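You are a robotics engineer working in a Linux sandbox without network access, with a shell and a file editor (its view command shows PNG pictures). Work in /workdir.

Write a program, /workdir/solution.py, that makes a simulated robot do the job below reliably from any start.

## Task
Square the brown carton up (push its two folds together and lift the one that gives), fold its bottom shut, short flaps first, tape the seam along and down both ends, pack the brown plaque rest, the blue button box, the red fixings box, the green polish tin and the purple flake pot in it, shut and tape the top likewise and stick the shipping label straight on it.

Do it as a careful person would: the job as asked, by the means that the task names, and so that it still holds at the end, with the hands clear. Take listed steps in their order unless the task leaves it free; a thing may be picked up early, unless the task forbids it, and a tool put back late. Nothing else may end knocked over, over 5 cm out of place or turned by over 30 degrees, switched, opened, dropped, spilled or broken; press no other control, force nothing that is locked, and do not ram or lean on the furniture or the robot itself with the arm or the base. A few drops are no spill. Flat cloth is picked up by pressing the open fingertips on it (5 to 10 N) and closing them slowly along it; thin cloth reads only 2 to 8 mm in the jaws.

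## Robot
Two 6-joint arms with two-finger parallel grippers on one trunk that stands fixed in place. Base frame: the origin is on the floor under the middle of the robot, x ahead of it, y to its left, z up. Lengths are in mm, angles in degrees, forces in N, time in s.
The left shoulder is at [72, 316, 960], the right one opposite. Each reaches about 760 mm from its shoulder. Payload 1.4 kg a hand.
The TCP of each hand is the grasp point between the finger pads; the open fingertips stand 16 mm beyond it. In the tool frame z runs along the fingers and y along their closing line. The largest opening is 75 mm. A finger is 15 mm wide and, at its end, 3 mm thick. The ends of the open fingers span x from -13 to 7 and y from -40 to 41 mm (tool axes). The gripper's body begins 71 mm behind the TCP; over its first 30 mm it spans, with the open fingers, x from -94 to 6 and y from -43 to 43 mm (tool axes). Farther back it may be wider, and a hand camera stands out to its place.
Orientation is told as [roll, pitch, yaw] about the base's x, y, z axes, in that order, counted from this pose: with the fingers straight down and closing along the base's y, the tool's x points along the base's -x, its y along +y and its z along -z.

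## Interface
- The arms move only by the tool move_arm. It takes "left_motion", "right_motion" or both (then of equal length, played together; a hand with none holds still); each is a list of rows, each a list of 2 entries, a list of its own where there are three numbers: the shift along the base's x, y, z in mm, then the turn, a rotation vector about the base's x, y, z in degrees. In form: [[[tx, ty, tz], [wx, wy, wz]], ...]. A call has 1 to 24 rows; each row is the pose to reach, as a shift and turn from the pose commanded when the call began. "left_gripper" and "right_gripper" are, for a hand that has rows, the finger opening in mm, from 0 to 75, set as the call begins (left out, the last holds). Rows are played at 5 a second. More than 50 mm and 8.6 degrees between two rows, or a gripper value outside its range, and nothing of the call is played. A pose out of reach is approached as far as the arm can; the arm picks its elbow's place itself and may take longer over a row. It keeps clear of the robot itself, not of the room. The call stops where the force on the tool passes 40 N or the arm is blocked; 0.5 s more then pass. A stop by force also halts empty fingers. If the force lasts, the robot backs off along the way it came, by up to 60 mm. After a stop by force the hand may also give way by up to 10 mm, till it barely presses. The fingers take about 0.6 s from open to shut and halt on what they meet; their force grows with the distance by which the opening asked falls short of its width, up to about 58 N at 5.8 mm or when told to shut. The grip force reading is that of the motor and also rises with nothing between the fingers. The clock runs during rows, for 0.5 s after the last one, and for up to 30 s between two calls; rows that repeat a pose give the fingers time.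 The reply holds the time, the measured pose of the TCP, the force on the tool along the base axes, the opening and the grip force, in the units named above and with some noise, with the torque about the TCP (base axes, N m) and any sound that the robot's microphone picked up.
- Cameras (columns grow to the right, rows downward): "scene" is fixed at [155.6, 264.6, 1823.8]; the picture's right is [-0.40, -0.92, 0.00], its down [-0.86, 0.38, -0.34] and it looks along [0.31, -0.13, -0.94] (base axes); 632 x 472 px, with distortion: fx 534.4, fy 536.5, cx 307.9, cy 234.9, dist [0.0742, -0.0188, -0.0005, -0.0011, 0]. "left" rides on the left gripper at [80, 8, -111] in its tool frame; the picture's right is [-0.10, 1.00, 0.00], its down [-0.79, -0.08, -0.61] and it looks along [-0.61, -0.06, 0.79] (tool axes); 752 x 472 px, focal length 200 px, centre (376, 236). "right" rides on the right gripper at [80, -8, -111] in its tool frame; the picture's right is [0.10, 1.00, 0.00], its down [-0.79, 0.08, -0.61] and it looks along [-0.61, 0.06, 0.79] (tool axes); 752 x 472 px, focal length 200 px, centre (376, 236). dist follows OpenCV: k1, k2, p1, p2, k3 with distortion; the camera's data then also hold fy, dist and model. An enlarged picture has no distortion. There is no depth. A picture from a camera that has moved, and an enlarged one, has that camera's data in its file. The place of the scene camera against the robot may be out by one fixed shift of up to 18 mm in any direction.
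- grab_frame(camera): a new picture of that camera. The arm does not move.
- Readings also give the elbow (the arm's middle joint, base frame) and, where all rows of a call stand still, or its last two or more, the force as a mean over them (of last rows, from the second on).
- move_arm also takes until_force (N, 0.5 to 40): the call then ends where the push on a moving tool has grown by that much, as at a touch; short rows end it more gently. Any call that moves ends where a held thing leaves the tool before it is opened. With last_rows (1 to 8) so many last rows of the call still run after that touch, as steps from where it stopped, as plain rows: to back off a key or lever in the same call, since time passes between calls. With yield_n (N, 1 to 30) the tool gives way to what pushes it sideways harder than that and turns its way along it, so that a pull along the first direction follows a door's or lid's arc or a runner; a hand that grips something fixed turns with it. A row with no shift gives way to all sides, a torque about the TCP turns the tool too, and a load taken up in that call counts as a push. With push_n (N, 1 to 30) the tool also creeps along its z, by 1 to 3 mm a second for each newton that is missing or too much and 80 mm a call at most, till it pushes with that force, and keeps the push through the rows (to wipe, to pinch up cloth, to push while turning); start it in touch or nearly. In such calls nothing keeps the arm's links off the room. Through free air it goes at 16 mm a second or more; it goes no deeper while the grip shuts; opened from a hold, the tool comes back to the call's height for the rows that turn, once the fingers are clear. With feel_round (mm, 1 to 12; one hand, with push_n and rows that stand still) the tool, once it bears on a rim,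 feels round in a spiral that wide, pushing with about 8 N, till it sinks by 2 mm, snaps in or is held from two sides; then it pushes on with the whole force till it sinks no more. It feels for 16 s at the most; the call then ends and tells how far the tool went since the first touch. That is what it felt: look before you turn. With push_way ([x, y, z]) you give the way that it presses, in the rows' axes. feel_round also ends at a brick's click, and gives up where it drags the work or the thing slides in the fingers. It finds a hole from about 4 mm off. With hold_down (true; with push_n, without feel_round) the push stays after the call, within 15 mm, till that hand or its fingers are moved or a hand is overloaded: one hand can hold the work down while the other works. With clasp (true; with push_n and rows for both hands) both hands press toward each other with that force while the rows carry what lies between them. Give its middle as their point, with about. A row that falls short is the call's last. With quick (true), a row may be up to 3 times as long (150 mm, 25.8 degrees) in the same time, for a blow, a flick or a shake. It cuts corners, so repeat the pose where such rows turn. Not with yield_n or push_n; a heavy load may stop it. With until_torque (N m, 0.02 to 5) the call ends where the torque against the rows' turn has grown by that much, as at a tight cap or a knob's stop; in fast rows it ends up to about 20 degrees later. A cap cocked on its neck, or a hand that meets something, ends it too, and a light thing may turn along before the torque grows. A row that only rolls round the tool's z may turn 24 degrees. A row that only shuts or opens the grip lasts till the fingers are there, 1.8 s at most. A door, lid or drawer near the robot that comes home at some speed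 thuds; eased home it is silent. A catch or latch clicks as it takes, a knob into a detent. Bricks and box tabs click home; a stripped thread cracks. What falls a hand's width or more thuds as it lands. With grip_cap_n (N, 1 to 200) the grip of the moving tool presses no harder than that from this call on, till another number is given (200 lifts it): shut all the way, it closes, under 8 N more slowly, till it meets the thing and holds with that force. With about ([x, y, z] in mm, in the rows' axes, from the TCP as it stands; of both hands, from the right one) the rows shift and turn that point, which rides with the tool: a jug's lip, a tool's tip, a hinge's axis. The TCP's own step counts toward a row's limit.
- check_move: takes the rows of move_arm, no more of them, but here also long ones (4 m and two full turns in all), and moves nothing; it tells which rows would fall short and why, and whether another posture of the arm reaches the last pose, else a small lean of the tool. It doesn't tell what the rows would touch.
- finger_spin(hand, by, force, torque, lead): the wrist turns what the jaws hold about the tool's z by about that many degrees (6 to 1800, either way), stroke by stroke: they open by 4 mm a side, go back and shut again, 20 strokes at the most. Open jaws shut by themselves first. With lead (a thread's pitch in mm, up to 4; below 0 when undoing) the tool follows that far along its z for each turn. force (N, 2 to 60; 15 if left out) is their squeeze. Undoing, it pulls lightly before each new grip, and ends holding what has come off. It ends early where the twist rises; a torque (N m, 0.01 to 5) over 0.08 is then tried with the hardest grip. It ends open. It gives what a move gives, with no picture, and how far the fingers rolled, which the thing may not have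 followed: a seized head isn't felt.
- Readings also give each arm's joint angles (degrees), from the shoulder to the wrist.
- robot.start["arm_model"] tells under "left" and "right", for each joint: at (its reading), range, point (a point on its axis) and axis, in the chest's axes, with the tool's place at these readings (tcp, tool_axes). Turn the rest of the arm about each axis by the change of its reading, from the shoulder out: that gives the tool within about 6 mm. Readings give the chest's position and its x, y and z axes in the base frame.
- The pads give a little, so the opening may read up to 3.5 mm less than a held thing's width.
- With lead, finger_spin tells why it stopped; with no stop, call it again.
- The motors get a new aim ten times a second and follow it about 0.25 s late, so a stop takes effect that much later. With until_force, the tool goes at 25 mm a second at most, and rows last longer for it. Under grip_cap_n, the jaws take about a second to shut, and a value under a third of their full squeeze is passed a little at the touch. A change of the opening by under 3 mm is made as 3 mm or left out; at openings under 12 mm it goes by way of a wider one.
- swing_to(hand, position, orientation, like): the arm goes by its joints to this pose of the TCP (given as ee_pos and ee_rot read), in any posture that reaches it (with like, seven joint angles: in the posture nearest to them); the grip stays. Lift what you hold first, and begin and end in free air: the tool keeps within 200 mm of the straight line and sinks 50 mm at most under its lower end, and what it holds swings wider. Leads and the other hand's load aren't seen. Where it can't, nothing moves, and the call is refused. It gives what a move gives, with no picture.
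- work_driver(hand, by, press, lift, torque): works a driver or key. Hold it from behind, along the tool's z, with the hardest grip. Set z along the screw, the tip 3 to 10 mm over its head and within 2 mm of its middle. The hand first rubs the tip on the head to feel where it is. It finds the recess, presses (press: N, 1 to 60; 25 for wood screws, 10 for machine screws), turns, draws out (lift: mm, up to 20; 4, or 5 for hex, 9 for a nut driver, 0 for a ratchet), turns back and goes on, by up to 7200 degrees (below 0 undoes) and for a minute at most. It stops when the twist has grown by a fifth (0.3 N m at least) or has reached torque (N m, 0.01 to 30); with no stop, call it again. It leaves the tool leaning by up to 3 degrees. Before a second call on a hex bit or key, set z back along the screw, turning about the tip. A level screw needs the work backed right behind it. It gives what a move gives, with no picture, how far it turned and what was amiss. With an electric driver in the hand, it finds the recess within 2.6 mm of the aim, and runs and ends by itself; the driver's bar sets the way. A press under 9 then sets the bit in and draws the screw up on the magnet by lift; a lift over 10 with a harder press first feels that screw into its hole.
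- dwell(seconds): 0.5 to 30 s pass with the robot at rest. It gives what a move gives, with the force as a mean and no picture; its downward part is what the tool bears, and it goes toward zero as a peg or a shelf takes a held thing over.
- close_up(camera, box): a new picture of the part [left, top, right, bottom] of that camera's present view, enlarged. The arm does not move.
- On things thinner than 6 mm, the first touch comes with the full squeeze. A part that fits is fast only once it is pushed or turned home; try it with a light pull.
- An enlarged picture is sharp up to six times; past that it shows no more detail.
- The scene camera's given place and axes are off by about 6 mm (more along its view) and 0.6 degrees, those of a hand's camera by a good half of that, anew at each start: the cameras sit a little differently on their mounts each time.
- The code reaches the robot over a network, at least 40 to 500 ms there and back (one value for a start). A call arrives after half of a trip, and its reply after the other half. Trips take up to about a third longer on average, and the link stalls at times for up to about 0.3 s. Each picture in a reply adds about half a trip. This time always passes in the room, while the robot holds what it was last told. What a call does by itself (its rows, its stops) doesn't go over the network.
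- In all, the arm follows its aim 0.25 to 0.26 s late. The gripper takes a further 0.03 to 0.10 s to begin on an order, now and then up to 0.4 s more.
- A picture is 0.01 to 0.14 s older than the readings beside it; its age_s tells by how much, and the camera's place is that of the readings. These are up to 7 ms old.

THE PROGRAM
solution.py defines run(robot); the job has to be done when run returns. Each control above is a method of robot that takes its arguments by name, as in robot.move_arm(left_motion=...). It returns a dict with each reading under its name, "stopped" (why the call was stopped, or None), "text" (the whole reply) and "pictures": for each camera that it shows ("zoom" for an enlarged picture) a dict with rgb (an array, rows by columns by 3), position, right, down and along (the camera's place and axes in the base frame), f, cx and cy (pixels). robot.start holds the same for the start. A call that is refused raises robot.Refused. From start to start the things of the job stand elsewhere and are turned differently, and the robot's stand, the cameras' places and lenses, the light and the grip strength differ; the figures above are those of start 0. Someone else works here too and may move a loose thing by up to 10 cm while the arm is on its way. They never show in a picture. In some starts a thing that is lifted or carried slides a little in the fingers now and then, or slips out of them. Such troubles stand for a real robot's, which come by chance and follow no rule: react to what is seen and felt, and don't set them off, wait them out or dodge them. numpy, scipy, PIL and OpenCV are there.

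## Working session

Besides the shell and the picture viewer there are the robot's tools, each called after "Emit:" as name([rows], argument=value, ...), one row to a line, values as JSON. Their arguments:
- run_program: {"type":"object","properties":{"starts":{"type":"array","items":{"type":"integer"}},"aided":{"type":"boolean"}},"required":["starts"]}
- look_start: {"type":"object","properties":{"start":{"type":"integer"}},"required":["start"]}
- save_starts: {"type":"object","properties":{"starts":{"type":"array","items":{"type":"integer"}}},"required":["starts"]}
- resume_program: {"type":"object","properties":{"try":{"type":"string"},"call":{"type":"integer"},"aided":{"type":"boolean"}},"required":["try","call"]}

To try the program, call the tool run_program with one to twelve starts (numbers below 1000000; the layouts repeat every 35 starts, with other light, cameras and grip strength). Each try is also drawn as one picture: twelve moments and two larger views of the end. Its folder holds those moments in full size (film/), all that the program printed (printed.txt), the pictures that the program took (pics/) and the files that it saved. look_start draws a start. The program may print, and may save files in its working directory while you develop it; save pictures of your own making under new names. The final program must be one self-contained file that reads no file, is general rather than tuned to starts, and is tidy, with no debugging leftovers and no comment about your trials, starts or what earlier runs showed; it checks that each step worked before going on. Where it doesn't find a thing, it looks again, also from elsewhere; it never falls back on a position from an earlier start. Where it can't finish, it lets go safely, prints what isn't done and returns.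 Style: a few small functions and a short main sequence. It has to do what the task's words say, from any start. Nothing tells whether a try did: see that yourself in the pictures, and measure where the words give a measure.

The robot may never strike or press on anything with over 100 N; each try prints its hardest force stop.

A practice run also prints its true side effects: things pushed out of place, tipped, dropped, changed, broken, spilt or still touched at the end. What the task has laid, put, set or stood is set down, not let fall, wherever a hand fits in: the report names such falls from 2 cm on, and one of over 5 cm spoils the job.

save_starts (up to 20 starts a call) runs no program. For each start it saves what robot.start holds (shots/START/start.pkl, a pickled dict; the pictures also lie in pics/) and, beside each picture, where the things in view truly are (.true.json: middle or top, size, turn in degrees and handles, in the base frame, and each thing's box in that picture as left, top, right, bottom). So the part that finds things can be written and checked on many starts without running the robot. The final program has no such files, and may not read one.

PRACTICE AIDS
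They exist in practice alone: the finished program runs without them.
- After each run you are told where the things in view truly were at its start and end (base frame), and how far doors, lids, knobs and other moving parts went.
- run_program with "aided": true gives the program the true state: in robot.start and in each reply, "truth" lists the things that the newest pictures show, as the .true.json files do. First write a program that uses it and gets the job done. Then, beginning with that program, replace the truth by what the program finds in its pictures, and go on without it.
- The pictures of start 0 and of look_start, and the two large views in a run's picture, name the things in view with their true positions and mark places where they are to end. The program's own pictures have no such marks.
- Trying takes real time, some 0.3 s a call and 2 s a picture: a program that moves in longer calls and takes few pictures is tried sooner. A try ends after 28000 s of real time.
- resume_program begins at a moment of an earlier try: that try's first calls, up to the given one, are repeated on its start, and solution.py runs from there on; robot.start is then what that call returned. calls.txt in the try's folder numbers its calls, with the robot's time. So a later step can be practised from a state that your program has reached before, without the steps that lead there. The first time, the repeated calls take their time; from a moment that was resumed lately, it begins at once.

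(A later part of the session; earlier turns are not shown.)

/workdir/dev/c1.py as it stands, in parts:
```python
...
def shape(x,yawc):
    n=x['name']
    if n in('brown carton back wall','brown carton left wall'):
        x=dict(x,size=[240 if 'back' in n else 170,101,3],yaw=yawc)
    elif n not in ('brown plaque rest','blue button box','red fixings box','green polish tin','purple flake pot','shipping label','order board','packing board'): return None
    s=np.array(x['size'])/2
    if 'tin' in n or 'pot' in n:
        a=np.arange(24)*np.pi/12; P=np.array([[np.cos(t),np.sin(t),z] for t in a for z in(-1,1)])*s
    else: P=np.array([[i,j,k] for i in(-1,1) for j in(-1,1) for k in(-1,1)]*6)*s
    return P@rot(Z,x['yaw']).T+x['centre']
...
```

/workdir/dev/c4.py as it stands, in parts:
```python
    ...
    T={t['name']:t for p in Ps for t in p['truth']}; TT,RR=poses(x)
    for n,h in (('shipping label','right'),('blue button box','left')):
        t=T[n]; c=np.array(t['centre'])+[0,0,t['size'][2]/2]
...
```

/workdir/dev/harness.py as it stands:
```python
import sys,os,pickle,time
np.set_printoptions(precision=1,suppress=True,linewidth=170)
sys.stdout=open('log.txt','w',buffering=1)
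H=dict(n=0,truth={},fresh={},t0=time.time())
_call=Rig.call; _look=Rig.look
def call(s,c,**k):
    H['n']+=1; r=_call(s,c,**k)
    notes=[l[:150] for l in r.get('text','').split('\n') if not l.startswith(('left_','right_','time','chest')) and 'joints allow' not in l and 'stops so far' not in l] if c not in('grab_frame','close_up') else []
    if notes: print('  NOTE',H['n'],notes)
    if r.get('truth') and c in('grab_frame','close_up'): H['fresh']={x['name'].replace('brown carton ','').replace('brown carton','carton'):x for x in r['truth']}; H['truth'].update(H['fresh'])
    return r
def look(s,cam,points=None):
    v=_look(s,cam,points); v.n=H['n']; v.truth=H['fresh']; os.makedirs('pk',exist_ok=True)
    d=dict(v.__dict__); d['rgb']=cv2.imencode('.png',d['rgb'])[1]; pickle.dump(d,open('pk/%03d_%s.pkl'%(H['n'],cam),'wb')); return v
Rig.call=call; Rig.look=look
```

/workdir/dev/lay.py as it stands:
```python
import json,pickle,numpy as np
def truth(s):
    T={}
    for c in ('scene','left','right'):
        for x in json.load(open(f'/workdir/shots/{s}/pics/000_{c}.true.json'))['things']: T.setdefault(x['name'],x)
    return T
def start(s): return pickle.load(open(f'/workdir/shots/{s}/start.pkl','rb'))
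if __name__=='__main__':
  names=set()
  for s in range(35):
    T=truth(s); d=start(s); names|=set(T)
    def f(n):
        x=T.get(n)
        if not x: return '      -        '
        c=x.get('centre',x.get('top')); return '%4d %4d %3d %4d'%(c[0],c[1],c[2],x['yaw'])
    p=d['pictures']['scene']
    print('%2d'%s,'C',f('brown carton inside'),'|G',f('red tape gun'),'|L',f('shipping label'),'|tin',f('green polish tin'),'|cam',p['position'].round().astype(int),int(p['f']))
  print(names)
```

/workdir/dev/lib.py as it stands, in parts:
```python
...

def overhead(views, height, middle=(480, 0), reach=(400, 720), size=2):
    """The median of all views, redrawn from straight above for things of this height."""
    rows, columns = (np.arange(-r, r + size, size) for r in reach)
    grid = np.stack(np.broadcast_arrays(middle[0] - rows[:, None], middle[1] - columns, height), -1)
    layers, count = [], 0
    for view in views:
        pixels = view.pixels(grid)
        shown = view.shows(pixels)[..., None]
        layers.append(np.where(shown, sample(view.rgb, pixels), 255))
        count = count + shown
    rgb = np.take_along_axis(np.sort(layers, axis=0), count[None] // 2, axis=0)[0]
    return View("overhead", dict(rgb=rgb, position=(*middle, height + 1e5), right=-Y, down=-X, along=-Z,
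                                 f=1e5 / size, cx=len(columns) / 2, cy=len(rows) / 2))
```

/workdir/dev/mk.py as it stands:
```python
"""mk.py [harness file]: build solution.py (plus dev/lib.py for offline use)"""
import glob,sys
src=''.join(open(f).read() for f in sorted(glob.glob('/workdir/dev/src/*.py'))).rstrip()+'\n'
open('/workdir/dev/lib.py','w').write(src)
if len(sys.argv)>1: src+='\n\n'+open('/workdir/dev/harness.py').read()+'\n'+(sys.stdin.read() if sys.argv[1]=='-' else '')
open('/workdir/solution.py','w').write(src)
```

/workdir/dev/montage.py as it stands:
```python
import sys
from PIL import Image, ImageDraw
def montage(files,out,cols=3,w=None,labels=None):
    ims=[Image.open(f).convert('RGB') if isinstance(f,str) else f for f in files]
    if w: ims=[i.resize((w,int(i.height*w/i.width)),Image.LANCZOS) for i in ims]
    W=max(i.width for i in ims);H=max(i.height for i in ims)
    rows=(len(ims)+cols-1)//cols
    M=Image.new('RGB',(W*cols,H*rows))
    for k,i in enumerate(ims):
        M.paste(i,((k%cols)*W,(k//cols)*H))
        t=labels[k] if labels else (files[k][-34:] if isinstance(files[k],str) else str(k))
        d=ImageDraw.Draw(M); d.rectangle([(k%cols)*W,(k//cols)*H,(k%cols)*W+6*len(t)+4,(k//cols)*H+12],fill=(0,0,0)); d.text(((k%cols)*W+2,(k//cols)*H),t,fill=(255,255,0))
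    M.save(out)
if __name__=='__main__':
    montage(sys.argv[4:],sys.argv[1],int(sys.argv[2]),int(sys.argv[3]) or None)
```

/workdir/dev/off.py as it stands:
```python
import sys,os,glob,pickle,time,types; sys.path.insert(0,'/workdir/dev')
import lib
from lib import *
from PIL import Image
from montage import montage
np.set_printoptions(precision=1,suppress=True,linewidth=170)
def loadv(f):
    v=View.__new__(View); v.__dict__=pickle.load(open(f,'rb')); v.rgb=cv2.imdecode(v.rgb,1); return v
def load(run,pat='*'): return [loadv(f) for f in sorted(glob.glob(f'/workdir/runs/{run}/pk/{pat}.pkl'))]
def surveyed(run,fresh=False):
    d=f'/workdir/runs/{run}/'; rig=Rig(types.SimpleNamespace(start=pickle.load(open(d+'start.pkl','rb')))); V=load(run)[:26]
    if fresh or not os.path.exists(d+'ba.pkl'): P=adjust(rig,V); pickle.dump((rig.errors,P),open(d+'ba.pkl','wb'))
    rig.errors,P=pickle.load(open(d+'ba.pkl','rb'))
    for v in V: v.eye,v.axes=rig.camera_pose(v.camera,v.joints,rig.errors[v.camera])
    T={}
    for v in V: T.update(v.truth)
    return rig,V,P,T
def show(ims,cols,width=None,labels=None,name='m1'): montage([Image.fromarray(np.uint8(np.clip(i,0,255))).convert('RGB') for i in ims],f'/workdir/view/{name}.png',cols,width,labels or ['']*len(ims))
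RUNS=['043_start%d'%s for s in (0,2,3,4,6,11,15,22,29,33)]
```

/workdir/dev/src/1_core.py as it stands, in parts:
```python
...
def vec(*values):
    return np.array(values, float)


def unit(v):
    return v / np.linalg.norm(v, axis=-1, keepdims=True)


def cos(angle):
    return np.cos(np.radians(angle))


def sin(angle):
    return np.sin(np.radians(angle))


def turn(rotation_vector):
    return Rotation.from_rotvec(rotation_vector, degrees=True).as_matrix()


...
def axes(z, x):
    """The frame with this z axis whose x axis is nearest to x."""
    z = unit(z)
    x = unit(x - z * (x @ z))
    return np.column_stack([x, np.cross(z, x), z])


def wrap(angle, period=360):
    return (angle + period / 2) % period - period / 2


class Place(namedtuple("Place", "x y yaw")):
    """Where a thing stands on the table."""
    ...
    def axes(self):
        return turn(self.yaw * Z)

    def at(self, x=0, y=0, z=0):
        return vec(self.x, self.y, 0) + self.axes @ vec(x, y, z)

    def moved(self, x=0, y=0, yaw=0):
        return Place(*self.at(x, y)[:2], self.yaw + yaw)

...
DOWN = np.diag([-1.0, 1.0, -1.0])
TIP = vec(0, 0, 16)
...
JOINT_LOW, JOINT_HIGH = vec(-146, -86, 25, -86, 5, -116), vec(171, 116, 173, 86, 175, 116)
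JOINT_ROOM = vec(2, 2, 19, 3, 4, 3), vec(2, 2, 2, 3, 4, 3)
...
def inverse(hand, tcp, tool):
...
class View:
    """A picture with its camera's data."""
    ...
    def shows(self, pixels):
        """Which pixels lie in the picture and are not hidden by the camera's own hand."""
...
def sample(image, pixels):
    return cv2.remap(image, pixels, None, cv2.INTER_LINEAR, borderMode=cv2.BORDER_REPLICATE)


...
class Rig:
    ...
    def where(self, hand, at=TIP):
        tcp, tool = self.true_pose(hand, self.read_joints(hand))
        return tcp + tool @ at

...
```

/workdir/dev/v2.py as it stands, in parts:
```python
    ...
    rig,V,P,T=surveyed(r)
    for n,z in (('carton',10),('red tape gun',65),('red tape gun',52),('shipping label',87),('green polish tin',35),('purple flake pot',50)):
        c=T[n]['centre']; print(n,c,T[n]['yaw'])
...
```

View /workdir/view/m1.png

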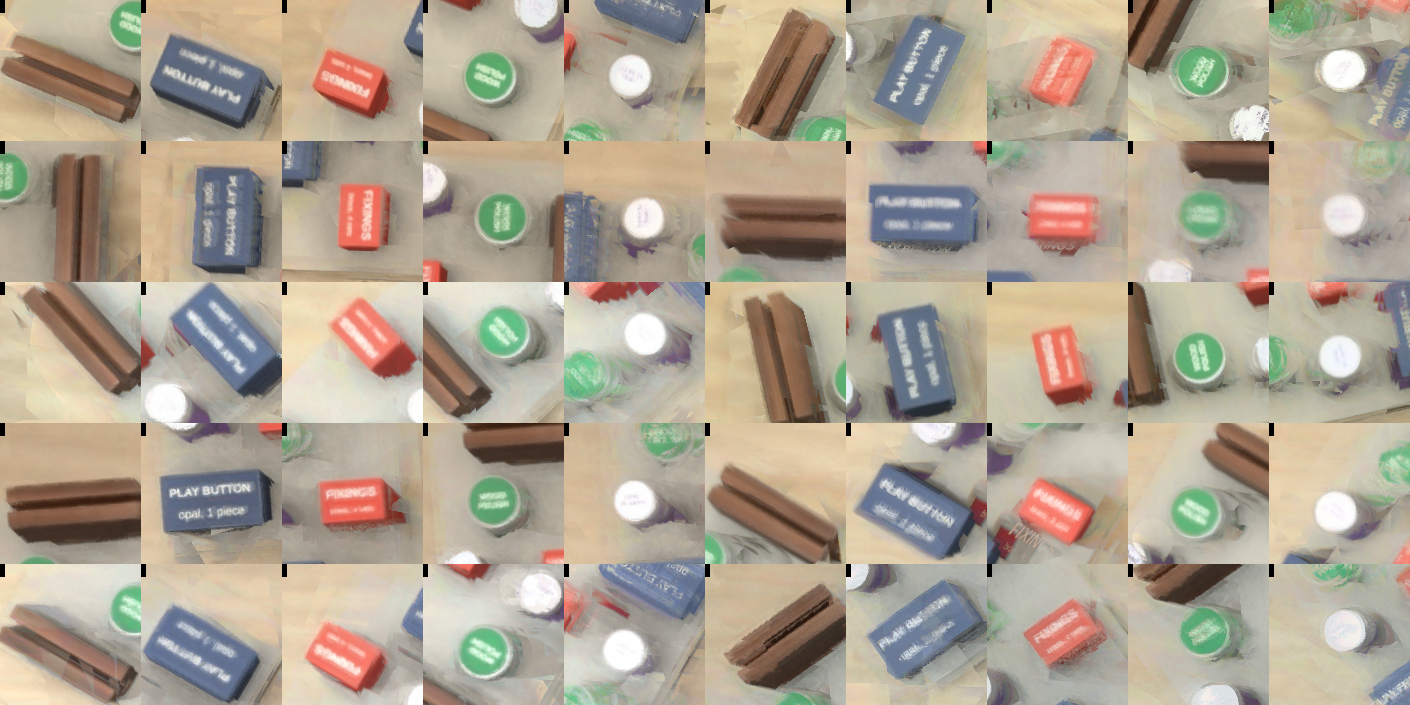

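```bash
cd /workdir/dev; cat > src/3_vision.py <<'E'
# ---------------------------------------------------------------- shapes: lists of (corners, colour)

def rectangle(length, width, z, x=0, y=0, colour=None):
    return vec(x, y, z) + vec((1, 1, 0), (-1, 1, 0), (-1, -1, 0), (1, -1, 0)) * (length / 2, width / 2, 0), colour


def disc(length, width, z, x=0, y=0, colour=None):
    return vec(*[(x + length / 2 * cos(a), y + width / 2 * sin(a), z) for a in range(0, 360, 15)]), colour


def line(*ends):
    return vec(*ends), None


LENGTH, WIDTH, DEPTH, FLAP, CARD = 240, 170, 101, 85, 3.5
BOARD, GUN_HEIGHT, LABEL_HEIGHT = 15, 44, 90
OPEN, SHUT = (0, 0), (90, 90)
WHITE, DARK, RED, ORANGE = (238, 234, 230), (75, 72, 72), (215, 60, 45), (205, 120, 45)

FLAT_CARTON = [rectangle(271, 410, 11), line((50, 35, 13), (135, 35, 13)), line((-50, 35, 13), (-135, 35, 13))]
PACKING_BOARD = [rectangle(340, 280, BOARD, colour=DARK)]
LABEL = [rectangle(114, 76, LABEL_HEIGHT, colour=WHITE)]
GUN = [disc(108, 108, 68, 42, 8, ORANGE), disc(108, 108, 20, 42, 8), disc(74, 74, 71, 42, 8, RED),
       rectangle(121, 21, 58, -92.5, -18, RED), rectangle(121, 21, 30, -92.5, -18)]

Item = namedtuple("Item", "name outline length width height top side")
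ITEMS = [Item("brown plaque rest", rectangle, 130, 42, 24, (125, 85, 60), (90, 55, 40)),
         Item("blue button box", rectangle, 100, 56, 28, (75, 98, 140), (45, 62, 95)),
         Item("red fixings box", rectangle, 62, 42, 30, (235, 85, 70), (165, 45, 35)),
         Item("green polish tin", disc, 52, 52, 22, (70, 170, 105), None),
         Item("purple flake pot", disc, 43, 43, 38, WHITE, (85, 60, 115))]


def item_shape(item, floor=BOARD):
    return [item.outline(item.length, item.width, floor + z, colour=colour)
            for z, colour in ((item.height, item.top), (0, item.side))]


def standing(floor, upper=OPEN, shear=90):
    """The carton with its length along y and its walls from `floor` up; `upper` holds the short and long flaps' folds."""
    short, long = (WIDTH + CARD) / 2 * vec(sin(shear), -cos(shear), 0), (LENGTH + CARD) / 2 * Y
    ring = vec(short + long, long - short, -short - long, short - long) + (floor + DEPTH) * Z
    faces = []
    for a, b, fold in zip(ring, np.roll(ring, -1, 0), upper * 2):
        flap = FLAP * (np.cross(Z, unit(b - a)) * sin(fold) + Z * cos(fold))
        faces += [(vec(a, b, b + way, a + way), None) for way in (-(floor + DEPTH) * Z, flap)]
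    return faces


def lying(faces, middle, shear=90):
    """The standing carton, tipped toward the robot; the height `middle` comes to x = 0."""
    return [((corners - middle * Z) @ turn(90 * Y) + (WIDTH / 2 * sin(shear) + CARD) * Z - WIDTH / 2 * cos(shear) * Y, None)
            for corners, _ in faces]


# ---------------------------------------------------------------- finding things

def overhead(views, height, middle=(480, 0), reach=(400, 720), size=2):
    """The median of all views, redrawn from straight above for things of this height."""
    rows, columns = (np.arange(-r, r + size, size) for r in reach)
    grid = np.stack(np.broadcast_arrays(middle[0] - rows[:, None], middle[1] - columns, height), -1)
    layers, count = [], 0
    for view in views:
        pixels = view.pixels(grid)
        shown = view.shows(pixels)[..., None]
        layers.append(np.where(shown, sample(view.rgb, pixels), 255))
        count = count + shown
    rgb = np.take_along_axis(np.sort(layers, axis=0), count[None] // 2, axis=0)[0]
    return View("overhead", dict(rgb=rgb, position=(*middle, height + 1e5), right=-Y, down=-X, along=-Z,
                                 f=1e5 / size, cx=len(columns) / 2, cy=len(rows) / 2))


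def blurred(image, sigma):
    return cv2.GaussianBlur(image, (0, 0), max(sigma, .7))


def edge_field(rgb):
    """Direction (as a doubled angle) and local distinctness of edges."""
    tones = blurred(np.sqrt(np.float32(rgb)), 1)
    down, right = np.gradient(tones - .6 * tones.mean(2, keepdims=True), axis=(0, 1))
    energy = (right ** 2 + down ** 2).sum(2)
    field = np.dstack([(right ** 2 - down ** 2).sum(2), 2 * (right * down).sum(2)])
    return field / (blurred(energy, 3) + 4 * np.median(energy) + 1e-4)[..., None]


def hue(rgb):
    total = np.sum(rgb, -1, keepdims=True, dtype=np.float32) + 30
    return np.concatenate([np.float32(rgb) / total, .15 * np.log(total)], -1)


def unhidden(points, eye, faces):
    seen, rays = np.ones(len(points), bool), unit(eye - points)
    for corners, _ in faces:
        if len(corners) > 2:
            sides = unit(np.roll(corners, -1, 0) - corners)
            normal = unit(np.cross(sides[0], sides[1]))
            reach = (corners[0] - points) @ normal / (rays @ normal + 1e-9)
            inset = np.cross(sides, (points + rays * reach[:, None])[:, None] - corners) @ normal
            seen &= (reach < 2) | (inset.min(1) < 2)
    return seen


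def evidence(view, faces, place, grain):
    """What the view should show of a shape near this place: (points, their tangents or None, map to read them in)."""
    eye = (view.eye - place.at()) @ place.axes
    blur = .6 * grain * view.focal[0] / np.linalg.norm(eye - faces[0][0].mean(0))
    sides = [(a, b - a) for corners, _ in faces for a, b in zip(corners, np.roll(corners, -1, 0))]
    spacing = sum(np.linalg.norm(side) for _, side in sides) / (150 if grain > 4 else 500)
    points, tangents = np.swapaxes([(a + side * (i + .5) / n, unit(side)) for a, side in sides
                                    for n in [1 + int(np.linalg.norm(side) / spacing)] for i in range(n)], 0, 1)
    seen = unhidden(points, eye, faces)
    yield points[seen], tangents[seen], blurred(edge_field(view.rgb), blur) * max(1, blur / 1.5)
    for corners, colour in faces:
        if colour:
            rim = np.r_[corners, (corners + np.roll(corners, 1, 0)) / 2] if len(corners) == 4 else corners[::2]
            points = np.concatenate([rim + share * (rim.mean(0) - rim) for share in (.15, .3, .6)])
            alike = np.exp(-((hue(view.rgb) - hue(colour)) ** 2).sum(2) / .09 ** 2)
            yield points[unhidden(points, eye, faces)], None, blurred(alike, blur)


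def search(views, faces, guess, reach, twist, grain):
    """The best of the places on a grid round the guess, and how well the views bear it out."""
    radius = max(np.hypot(*corners[:, :2].T).max() for corners, _ in faces)
    xs, ys, yaws = (np.linspace(-r, r, 1 + 2 * int(np.ceil(r / step)))
                    for r, step in ((reach, grain), (reach, grain), (twist, np.degrees(1.3 * grain / radius))))
    shifts = np.stack(np.meshgrid(xs, ys, 0), -1).reshape(-1, 1, 3) + guess.at()
    totals, counts = np.zeros((2, len(yaws), len(shifts))), np.ones((2, len(yaws), len(shifts)))
    for view in views:
        for points, tangents, chart in evidence(view, faces, guess, grain):
            for i, yaw in enumerate(yaws if len(points) else []):
                frame = turn((guess.yaw + yaw) * Z).T
                pixels = view.pixels(points @ frame + shifts)
                values, shown = sample(chart, pixels), view.shows(pixels)
                if tangents is not None:
                    u, v = unit(view.pixels((points + tangents) @ frame + guess.at()) - pixels[len(shifts) // 2] + 1e-6).T
                    values = values[..., 0] * (v * v - u * u) - values[..., 1] * 2 * u * v
                totals[int(tangents is None), i] += (values * shown).sum(1)
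                counts[int(tangents is None), i] += shown.sum(1)
    scores = (totals / counts.max((1, 2), keepdims=True)).sum(0)
    i, k = np.unravel_index(scores.argmax(), scores.shape)
    return Place(*shifts[k, 0, :2], guess.yaw + yaws[i]), scores[i, k]


def fit(views, faces, guess, reach, twist):
    """Where the shape lies, within `reach` and `twist` of the guess, and how sure that is."""
    radius = max(np.hypot(*corners[:, :2].T).max() for corners, _ in faces)
    for grain in (7, 2.3, .7):
        guess, score = search(views, faces, guess, reach, twist, grain)
        reach, twist = 1.3 * grain, min(twist, np.degrees(1.7 * grain / radius))
    return guess, score


E
python mk.py; cat > v3.py <<'E'
from off import *
def tp(T,n):
    x=T[n]; p=Place(*x['centre'][:2],x['yaw'])
    if n=='carton': p=p.moved(85,0,90)
    if n in('packing board','shipping label'): p=p.moved(0,0,90)
    return p
def draw(v,faces,p,col=(0,255,0)):
    im=v.rgb.copy()
    for c,_ in faces: cv2.polylines(im,[np.int32(v.pixels(c@p.axes.T+p.at())*16)],True,col,1,cv2.LINE_AA,4)
    return im
if __name__=='__main__':
  for r in RUNS[int(sys.argv[1])::2]:
    rig,V,P,T=surveyed(r); rig.table=rig.table-3*Z
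    for v in V: v.eye=v.eye+3*Z
    res=[]; t=time.time(); o=overhead(V,12); oi=overhead(V,42)
    jobs=[('carton',FLAT_CARTON,o,Place(450,20,0),200,35),('packing board',PACKING_BOARD,o,Place(470,-380,0),200,20)]+[(i.name,item_shape(i),oi,Place(470,420,0),300,90*(i.outline is rectangle)) for i in ITEMS]
    for n,f,ov,g,re,tw in jobs:
        p,s=fit([ov],f,g,re,tw); W=[v for v in V if v.shows(v.pixels(p.at(0,0,20)))][::2]; p2,s2=fit(W,f,p,7,min(tw,5)); res.append((n,p,s,p2,s2))
        if n=='packing board': jobs+=[('red tape gun',GUN,overhead(V,65),p.moved(0,85),120,30),('shipping label',LABEL,overhead(V,90),p.moved(-45,-72),60,10)]
    A=np.array([x[3][:2] for x in res]); B=np.array([tp(T,x[0])[:2] for x in res]); a=(A-A.mean(0))@[1,1j]; b=(B-B.mean(0))@[1,1j]; ro=np.exp(1j*np.angle((a*b.conj()).sum())); dy=np.degrees(np.angle(ro))
    print(r,'t %.0f'%(time.time()-t),'shift',A.mean(0)-B.mean(0),'yaw %.1f'%dy)
    for (n,p,s,p2,s2),e in zip(res,a-b*ro): print('   %-8s %.2f %.2f  d %5.1f %5.1f  e %5.1f %5.1f %5.1f'%(n[:8],s,s2,p.x-p2.x,p.y-p2.y,e.real,e.imag,wrap(p2.yaw-dy-tp(T,n).yaw,180)))
E
python v3.py 0 > /tmp/a & python v3.py 1 > /tmp/b; wait; paste /tmp/a /tmp/b | expand -t 66
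```

```text
043_start0 t 28 shift [-1.7  5.1] yaw 0.8                         043_start2 t 26 shift [-0.1 -2.1] yaw -0.0
   carton   1.17 1.28  d   0.6   5.8  e   1.1  -2.2   0.8            carton   1.18 1.28  d   1.7   4.5  e   0.6  -0.8   0.9
   packing  1.73 1.47  d   1.1  -2.4  e  -0.0   2.2   0.4            packing  1.39 1.51  d   1.2  -4.0  e  -0.3   4.9   0.4
   brown pl 2.07 1.86  d  -1.1  -3.4  e   0.0  -0.3   0.4            brown pl 1.78 1.51  d  -4.1  -2.3  e  -1.1  -2.4  -0.8
   blue but 1.85 1.64  d  -0.6  -0.6  e  -0.3  -0.8  -0.4            blue but 2.02 1.58  d   0.0   0.0  e   1.4  -0.6  -0.2
   red fixi 1.56 1.23  d   1.2   0.6  e  -0.1  -1.0  -0.2            red fixi 1.58 1.37  d   1.2  -0.6  e  -0.6   0.0   0.4
   green po 1.57 1.43  d  -3.5  -3.0  e  -0.7  -1.0 -67.8            green po 1.12 1.12  d  -1.7  -4.7  e  -0.7  -2.7  26.0
   purple f 2.92 1.90  d   6.4   3.5  e   0.7  -0.8 -67.8            purple f 2.32 1.71  d   2.9   2.3  e   0.7  -1.9  26.0
   red tape 2.32 1.92  d   1.1   0.0  e  -3.0   2.0   1.0            red tape 1.73 1.61  d  -0.6   0.0  e  -2.8   2.7   0.8
   shipping 3.01 2.78  d   0.6   0.0  e   2.2   1.8   0.4            shipping 2.61 2.81  d  -1.2  -0.6  e   2.8   0.8   0.9
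043_start3 t 26 shift [-10.9  -7.1] yaw -1.0                      043_start4 t 29 shift [-5.7 -3.6] yaw -0.6
   carton   1.16 1.20  d   0.6   4.5  e   0.1  -0.4   0.5            carton   1.14 1.01  d   1.2   4.0  e   0.3  -0.8   1.3
   packing  1.70 1.65  d   1.1  -3.5  e   0.1   2.2   0.2            packing  1.87 1.37  d   0.6  -0.6  e   0.9  -0.8   0.2
   brown pl 1.79 1.60  d  -4.1   1.1  e   1.5  -0.0  -1.2            brown pl 1.82 1.62  d  -5.3 -14.4  e  -2.1  -0.4  -0.3
   blue but 1.67 1.42  d  -1.1  -1.1  e  -0.2  -1.3  -1.0            blue but 1.77 1.67  d  -0.6  -1.7  e   1.3   1.0  -0.1
   red fixi 1.70 1.69  d   0.6   0.0  e   1.1   0.1  -0.4            red fixi 1.42 1.14  d   1.7  -0.6  e  -0.4   1.4   0.4
   green po 1.51 1.24  d  -3.0   2.9  e  -0.9  -0.3   2.0            green po 0.85 1.09  d  -9.3  -3.5  e   1.6  -1.9 -88.4
   purple f 2.92 1.72  d   5.3   1.2  e  -0.9   0.3   2.0            purple f 2.33 1.58  d   8.7   3.5  e  -0.5   0.3 -88.4
   red tape 1.93 1.71  d   0.0   0.0  e  -3.2   1.6   0.9            red tape 1.70 1.18  d   1.7   0.0  e  -3.3   0.8   1.0
   shipping 2.54 2.52  d   0.0   1.2  e   2.4  -2.3   1.0            shipping 2.91 2.55  d   0.6  -1.2  e   2.1   0.5   0.4
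043_start6 t 33 shift [12.5 -7.9] yaw -1.3                        043_start11 t 32 shift [-4.6  2.6] yaw 0.0
   carton   1.09 1.01  d   0.6   6.4  e   2.3  -1.6   0.1            carton   1.23 1.05  d  -2.3  -0.6  e   3.9   3.7  -0.1
   packing  1.65 1.48  d   2.9  -1.2  e  -0.9   2.9  -0.1            packing  1.38 1.20  d   2.9   0.0  e  -2.6   3.1   0.6
   brown pl 1.69 1.71  d  -1.9  -4.1  e   0.3  -2.4   0.8            brown pl 1.70 1.80  d  -5.1 -17.3  e  -3.0  -5.1  -0.5
   blue but 2.10 1.70  d  -0.6  -1.2  e   0.3  -0.4   1.1            blue but 1.78 1.69  d  -0.6  -1.7  e   1.4  -1.5  -0.2
   red fixi 1.39 1.22  d   1.7   0.6  e  -0.6  -1.6   0.1            red fixi 1.66 1.35  d   1.1   0.0  e   0.4  -2.8  -0.2
   green po 1.78 1.45  d  -2.3  -4.7  e  -0.6  -1.8 -41.7            green po 1.66 1.27  d  -4.7  -1.7  e  -0.6  -4.1 -13.0
   purple f 2.32 1.78  d   6.4   5.3  e  -0.2  -1.6 -41.7            purple f 2.80 1.62  d   5.3   2.9  e   1.4  -2.6 -13.0
   red tape 2.22 1.62  d   2.9   0.0  e  -3.6   3.5   0.2            red tape 2.11 1.63  d   2.3   0.0  e  -3.1   4.6   1.0
   shipping 3.01 2.56  d   0.6   0.6  e   2.9   3.1  -0.1            shipping 2.97 2.75  d   0.0   0.6  e   2.1   4.7   0.3
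043_start15 t 35 shift [-6.8  0.6] yaw 0.0                        043_start22 t 35 shift [-17.6   4.2] yaw 0.3
   carton   1.26 1.07  d   0.6   2.8  e   0.2   0.3  -1.1            carton   1.17 1.17  d   0.0   3.4  e   1.1   0.4   0.6
   packing  1.91 2.05  d   0.6   0.0  e   0.3  -0.1   0.4            packing  1.65 1.33  d   0.6   2.3  e  -0.9  -0.1  -0.1
   brown pl 2.10 1.92  d  -4.1  -4.6  e  -1.1  -1.0   0.3            brown pl 1.83 1.66  d  -6.4  -2.3  e  -0.5   0.2   0.7
   blue but 1.87 1.90  d  -0.6  -0.6  e   0.2   0.1   0.5            blue but 1.77 1.48  d   0.0   0.6  e   0.4   0.5  -0.0
   red fixi 1.82 1.55  d   0.6   1.1  e   0.3   0.6   0.5            red fixi 1.42 1.02  d   1.2   1.2  e   0.2  -0.6   0.5
   green po 1.42 1.29  d  -7.0  -4.1  e   0.8  -1.6  86.0            green po 1.25 1.27  d   0.0  -4.1  e  -0.5  -1.6 -59.3
   purple f 2.63 1.87  d   4.7   5.8  e  -0.4   0.2  86.0            purple f 2.38 1.85  d   4.0   7.0  e   0.4   0.2 -59.3
   red tape 1.96 1.67  d   0.0  -0.6  e  -2.6   2.1   1.2            red tape 1.83 1.52  d   2.3  -0.6  e  -3.9   1.3   0.6
   shipping 3.00 3.05  d   0.0   0.0  e   2.5  -0.5   0.7            shipping 2.78 2.30  d  -1.1  -1.7  e   3.7  -0.2  -0.4
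043_start29 t 38 shift [-10.4  11.7] yaw 1.4                      043_start33 t 35 shift [ 1.8 -2.5] yaw -0.3
   carton   1.30 1.29  d  -0.6   6.4  e   1.2  -2.9   0.7            carton   1.22 1.13  d   0.1   0.5  e  -0.3   2.6  -0.1
   packing  1.96 1.50  d   2.3  -1.7  e  -1.5   2.3   0.8            packing  2.08 1.55  d   0.0  -2.9  e   0.4   3.9   0.5
   brown pl 1.37 1.31  d  -0.6  -4.1  e   0.4  -0.0   1.2            brown pl 1.64 1.62  d  -3.5  -2.3  e  -3.0  -4.8  -0.7
   blue but 1.82 1.67  d  -2.9   0.0  e  -0.0  -0.8   0.7            blue but 1.79 1.41  d   0.6  -2.3  e   2.1  -0.3  -0.5
   red fixi 1.40 1.30  d   1.2   0.6  e  -0.6  -0.9   0.4            red fixi 1.59 1.14  d   1.1   0.6  e  -0.3   0.2  -0.5
   green po 1.30 1.20  d  -2.4  -3.6  e  -0.5  -1.6 -59.4            green po 1.13 1.50  d   2.3  -1.7  e  -0.5  -3.1  54.3
   purple f 2.70 1.80  d   3.5   2.9  e   1.1  -0.3 -59.4            purple f 2.61 1.84  d   1.1   7.0  e   1.2  -1.2  54.3
   red tape 2.05 1.66  d   1.7   0.6  e  -2.8   3.2   1.0            red tape 1.71 1.44  d   0.6   0.0  e  -3.3   2.5   0.9
   shipping 3.17 2.37  d   0.0   0.0  e   2.8   0.8  -0.0            shipping 3.06 2.49  d   0.0   1.1  e   3.6   0.2   0.5
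```

```bash
cd /workdir/dev; cat > v4.py <<'E'
from v3 import *
ims=[]
for r in (RUNS[2],RUNS[6]):
    rig,V,P,T=surveyed(r)
    for v in V: v.eye=v.eye+3*Z
    for n,f,z,re in (('red tape gun',GUN,68,170),('shipping label',LABEL,90,75),('carton',FLAT_CARTON,12,230)):
        g=tp(T,n); W=[v for v in V if v.shows(v.pixels(g.at(0,0,z)))]
        p,s=fit(W[::2],f,g,20,4)
        print(n,[(dz,round(fit(W[::2],[(c+dz*Z,k) for c,k in f],p,1,1)[1],2)) for dz in (-6,-3,0,3,6)])
        o=overhead(W,z,p[:2],(re,re),re/235); ims.append(draw(o,f,p))
    Q=(P+3*Z-p.at())@p.axes; Q=Q[(abs(Q[:,0])<130)&(abs(Q[:,1])<200)]; print(len(Q),np.percentile(Q[:,2],[20,50,80]))
show(ims,3)
E
python v4.py
```

```text
red tape gun [(-6, np.float64(1.23)), (-3, np.float64(1.47)), (0, np.float64(1.71)), (3, np.float64(1.75)), (6, np.float64(1.4))]
shipping label [(-6, np.float64(1.9)), (-3, np.float64(2.16)), (0, np.float64(2.52)), (3, np.float64(2.83)), (6, np.float64(2.75))]
carton [(-6, np.float64(0.99)), (-3, np.float64(1.1)), (0, np.float64(1.13)), (3, np.float64(1.11)), (6, np.float64(1.02))]
59 [13.6 14.  14.4]
red tape gun [(-6, np.float64(1.33)), (-3, np.float64(1.61)), (0, np.float64(1.78)), (3, np.float64(1.52)), (6, np.float64(1.2))]
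shipping label [(-6, np.float64(1.88)), (-3, np.float64(2.28)), (0, np.float64(3.05)), (3, np.float64(2.7)), (6, np.float64(2.02))]
carton [(-6, np.float64(1.02)), (-3, np.float64(1.09)), (0, np.float64(1.08)), (3, np.float64(1.15)), (6, np.float64(1.11))]
61 [13.3 13.4 13.8]
```

View /workdir/view/m1.png

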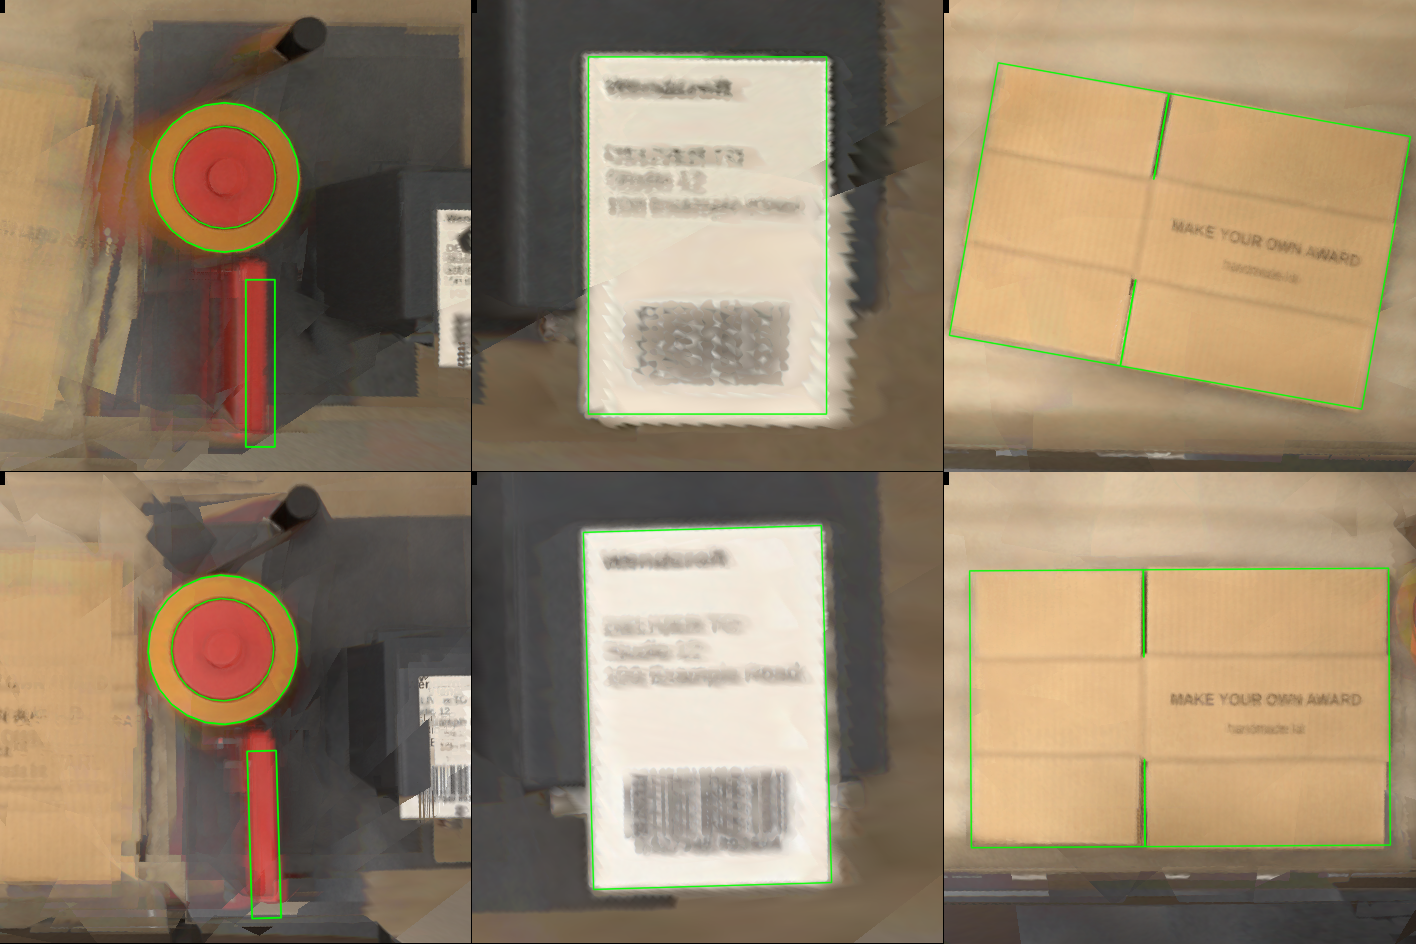

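```bash
cd /workdir/dev
cat > p1.py <<'E'
from off import *
import lay
lo,hi=JOINT_LOW+JOINT_ROOM[0],JOINT_HIGH-JOINT_ROOM[1]
def ok(p,R):
    q=inverse('left',p-R@TIP,R); return (q>lo).all() and (q<hi).all()
for s in range(35):
    T=lay.truth(s); out=''
    for it in ITEMS:
        if it.name not in T: out+='      -         |'; continue
        c=vec(*T[it.name]['centre']); az=np.degrees(np.arctan2(c[1]-300,c[0]-60)); rel=wrap(T[it.name]['yaw']-az,180) if it.outline is rectangle else 0
        c[2]=760; r=[]
        for lean,dy in ((0,0),(15,10)):
            y=az+rel-np.clip(rel,-dy,dy)
            t=[t for t in range(0,70,5) if any(ok(c,turn(y*Z)@turn(l*X)@turn(-t*Y)@DOWN) for l in (0,lean,-lean))]; r.append(t[0] if t else 99)
        out+=' %3d %3d: %2d %2d |'%(np.hypot(c[0]-60,c[1]-300),rel,*r)
    print('%2d'%s,out)
E
python p1.py; python - <<E
from PIL import Image
import glob
f=sorted(glob.glob('/workdir/runs/029_start29/film/*')); print(f)
a=Image.open(f[-1]); b=Image.open(f[-2]); print(a.size)
im=Image.new('RGB',(a.width+b.width,a.height)); im.paste(a,(0,0)); im.paste(b,(a.width,0)); im.save('/workdir/view/m1.png')
E
```

```text
 0  454  37:  0  0 | 602  58: 55 25 | 587  46: 35 20 | 474   0:  5  5 | 518   0: 15 15 |
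 1  558 -40: 25 15 | 397 -17:  0  0 | 508 -24: 10 10 | 479   0:  5  5 | 415   0:  0  0 |
 2  478 -49:  0  0 | 293 -24:  0  0 | 408 -30:  0  0 | 396   0:  0  0 | 324   0:  0  0 |
 3  418   6:  0  0 | 502 -22: 10  5 | 393 -16:  0  0 | 457   0:  0  0 | 494   0: 10 10 |
 4  683  79: 99 99 | 463  69:  0  0 | 524  81: 99  0 | 619   0: 35 35 | 554   0: 20 20 |
 5  545  73: 99  0 | 344  55:  0  0 | 384  73:  0  0 | 487   0:  5  5 | 429   0:  0  0 |
 6  467  18:  0  0 | 559  44: 25 15 | 572  32: 25 20 | 462   0:  0  0 | 485   0:  5  5 |
 7  362 -55:  0  0 | 593 -65: 99 20 | 482 -70:  0  0 | 446   0:  0  0 | 525   0: 15 15 |
 8  605 -28: 35 30 | 491  -5:  5  5 | 588 -13: 30 30 | 536   0: 15 15 | 487   0:  5  5 |
 9  482  75:  0  0 | 711  84: 99 99 | 642  75: 99 99 | 547   0: 20 20 | 621   0: 35 35 |
10  597  10: 30 30 | 642  32: 45 35 | 680  22: 55 50 | 577   0: 25 25 | 582   0: 25 25 |
11  573 -14: 25 25 | 516  10: 15 15 | 593   0: 30 30 | 519   0: 15 15 | 488   0:  5  5 |
12  444 -45:  0  0 | 661 -57: 99 45 | 544 -59: 25  5 | 527   0: 15 15 | 601   0: 30 30 |
13  349 -81:  0  0 | 593 -80: 99 20 | 501 -88:  0  0 | 430   0:  0  0 | 510   0: 10 10 |
14  401  13:  0  0 | 460 -18:  0  0 | 356  -9:  0  0 | 430   0:  0  0 | 460   0:  0  0 |
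15  587  88: 99 20 | 352  80:  0  0 | 434 -86:  0  0 | 514   0: 10 10 | 442   0:  0  0 |
16  460   6:  0  0 | 504  35: 10  5 | 538  22: 20 15 | 436   0:  0  0 | 441   0:  0  0 |
17  396  89:  0  0 | 637 -86: 99 99 | 551  85: 99  0 | 472   0:  5  5 | 552   0: 20 20 |
18  465   4:  0  0 | 548 -21: 20 15 | 439 -15:  0  0 | 505   0: 10 10 | 541   0: 20 20 |
19  344   5:  0  0 | 403  42:  0  0 | 426  25:  0  0 | 321   0:  0  0 | 333   0:  0  0 |
20  560 -82: 99  0 | 316 -85:  0  0 | 416 -74:  0  0 | 481   0:  5  5 | 403   0:  0  0 |
21  390 -60:  0  0 | 627 -67: 99 35 | 518 -73: 15  0 | 475   0:  5  5 | 555   0: 20 20 |
22  505  52: 10  0 | 384  25:  0  0 | 362  43:  0  0 | 475   0:  5  5 | 445   0:  0  0 |
23  482  12:  5  5 | 547  38: 20 15 | 571  26: 25 20 | 466   0:  0  0 | 479   0:  5  5 |
24  598   7: 30 30 | 658 -14: 45 45 | 559  -7: 20 20 | 633   0: 40 40 | 663   0: 45 45 |
25  428  27:  0  0 | 551  52: 25 10 | 548  40: 20 15 | 435   0:  0  0 | 470   0:  0  0 |
26  440  36:  0  0 | 591  58: 50 20 | 574  46: 30 20 | 461   0:  0  0 | 506   0: 10 10 |
27  395 -86:  0  0 | 639 -83: 99 99 | 550  88: 99  0 | 474   0:  5  5 | 554   0: 20 20 |
28  479 -34:  5  0 | 673 -49: 99 50 | 553 -50: 25 10 | 555   0: 20 20 | 624   0: 35 35 |
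29  394  32:  0  0 | 538  57: 20  5 | 524  44: 15  5 | 411   0:  0  0 | 453   0:  0  0 |
30  570  38: 30 20 | 502  13: 10 10 | 451  26:  0  0 | 560   0: 20 20 | 548   0: 20 20 |
31  414   8:  0  0 | 473  39:  0  0 | 498  25: 10  5 | 393   0:  0  0 | 405   0:  0  0 |
32  490   0:  5  5 | 503  27: 10  5 | 550  15: 20 20 | 455   0:  0  0 | 450   0:  0  0 |
33  576 -80: 99 10 | 331 -82:  0  0 | 433 -72:  0  0 | 496   0: 10 10 | 417   0:  0  0 |
34  331 -66:  0  0 | 571 -71: 99 10 | 468 -78:  0  0 | 415   0:  0  0 | 496   0: 10 10 |
['/workdir/runs/029_start29/film/00_107s.png', '/workdir/runs/029_start29/film/01_113s.png', '/workdir/runs/029_start29/film/02_113s.png', '/workdir/runs/029_start29/film/03_120s.png', '/workdir/runs/029_start29/film/04_120s.png', '/workdir/runs/029_start29/film/05_139s.png', '/workdir/runs/029_start29/film/06_139s.png', '/workdir/runs/029_start29/film/07_146s.png', '/workdir/runs/029_start29/film/08_146s.png', '/workdir/runs/029_start29/film/09_165s.png', '/workdir/runs/029_start29/film/10_165s.png', '/workdir/runs/029_start29/film/11_167s.png']
(640, 400)
```

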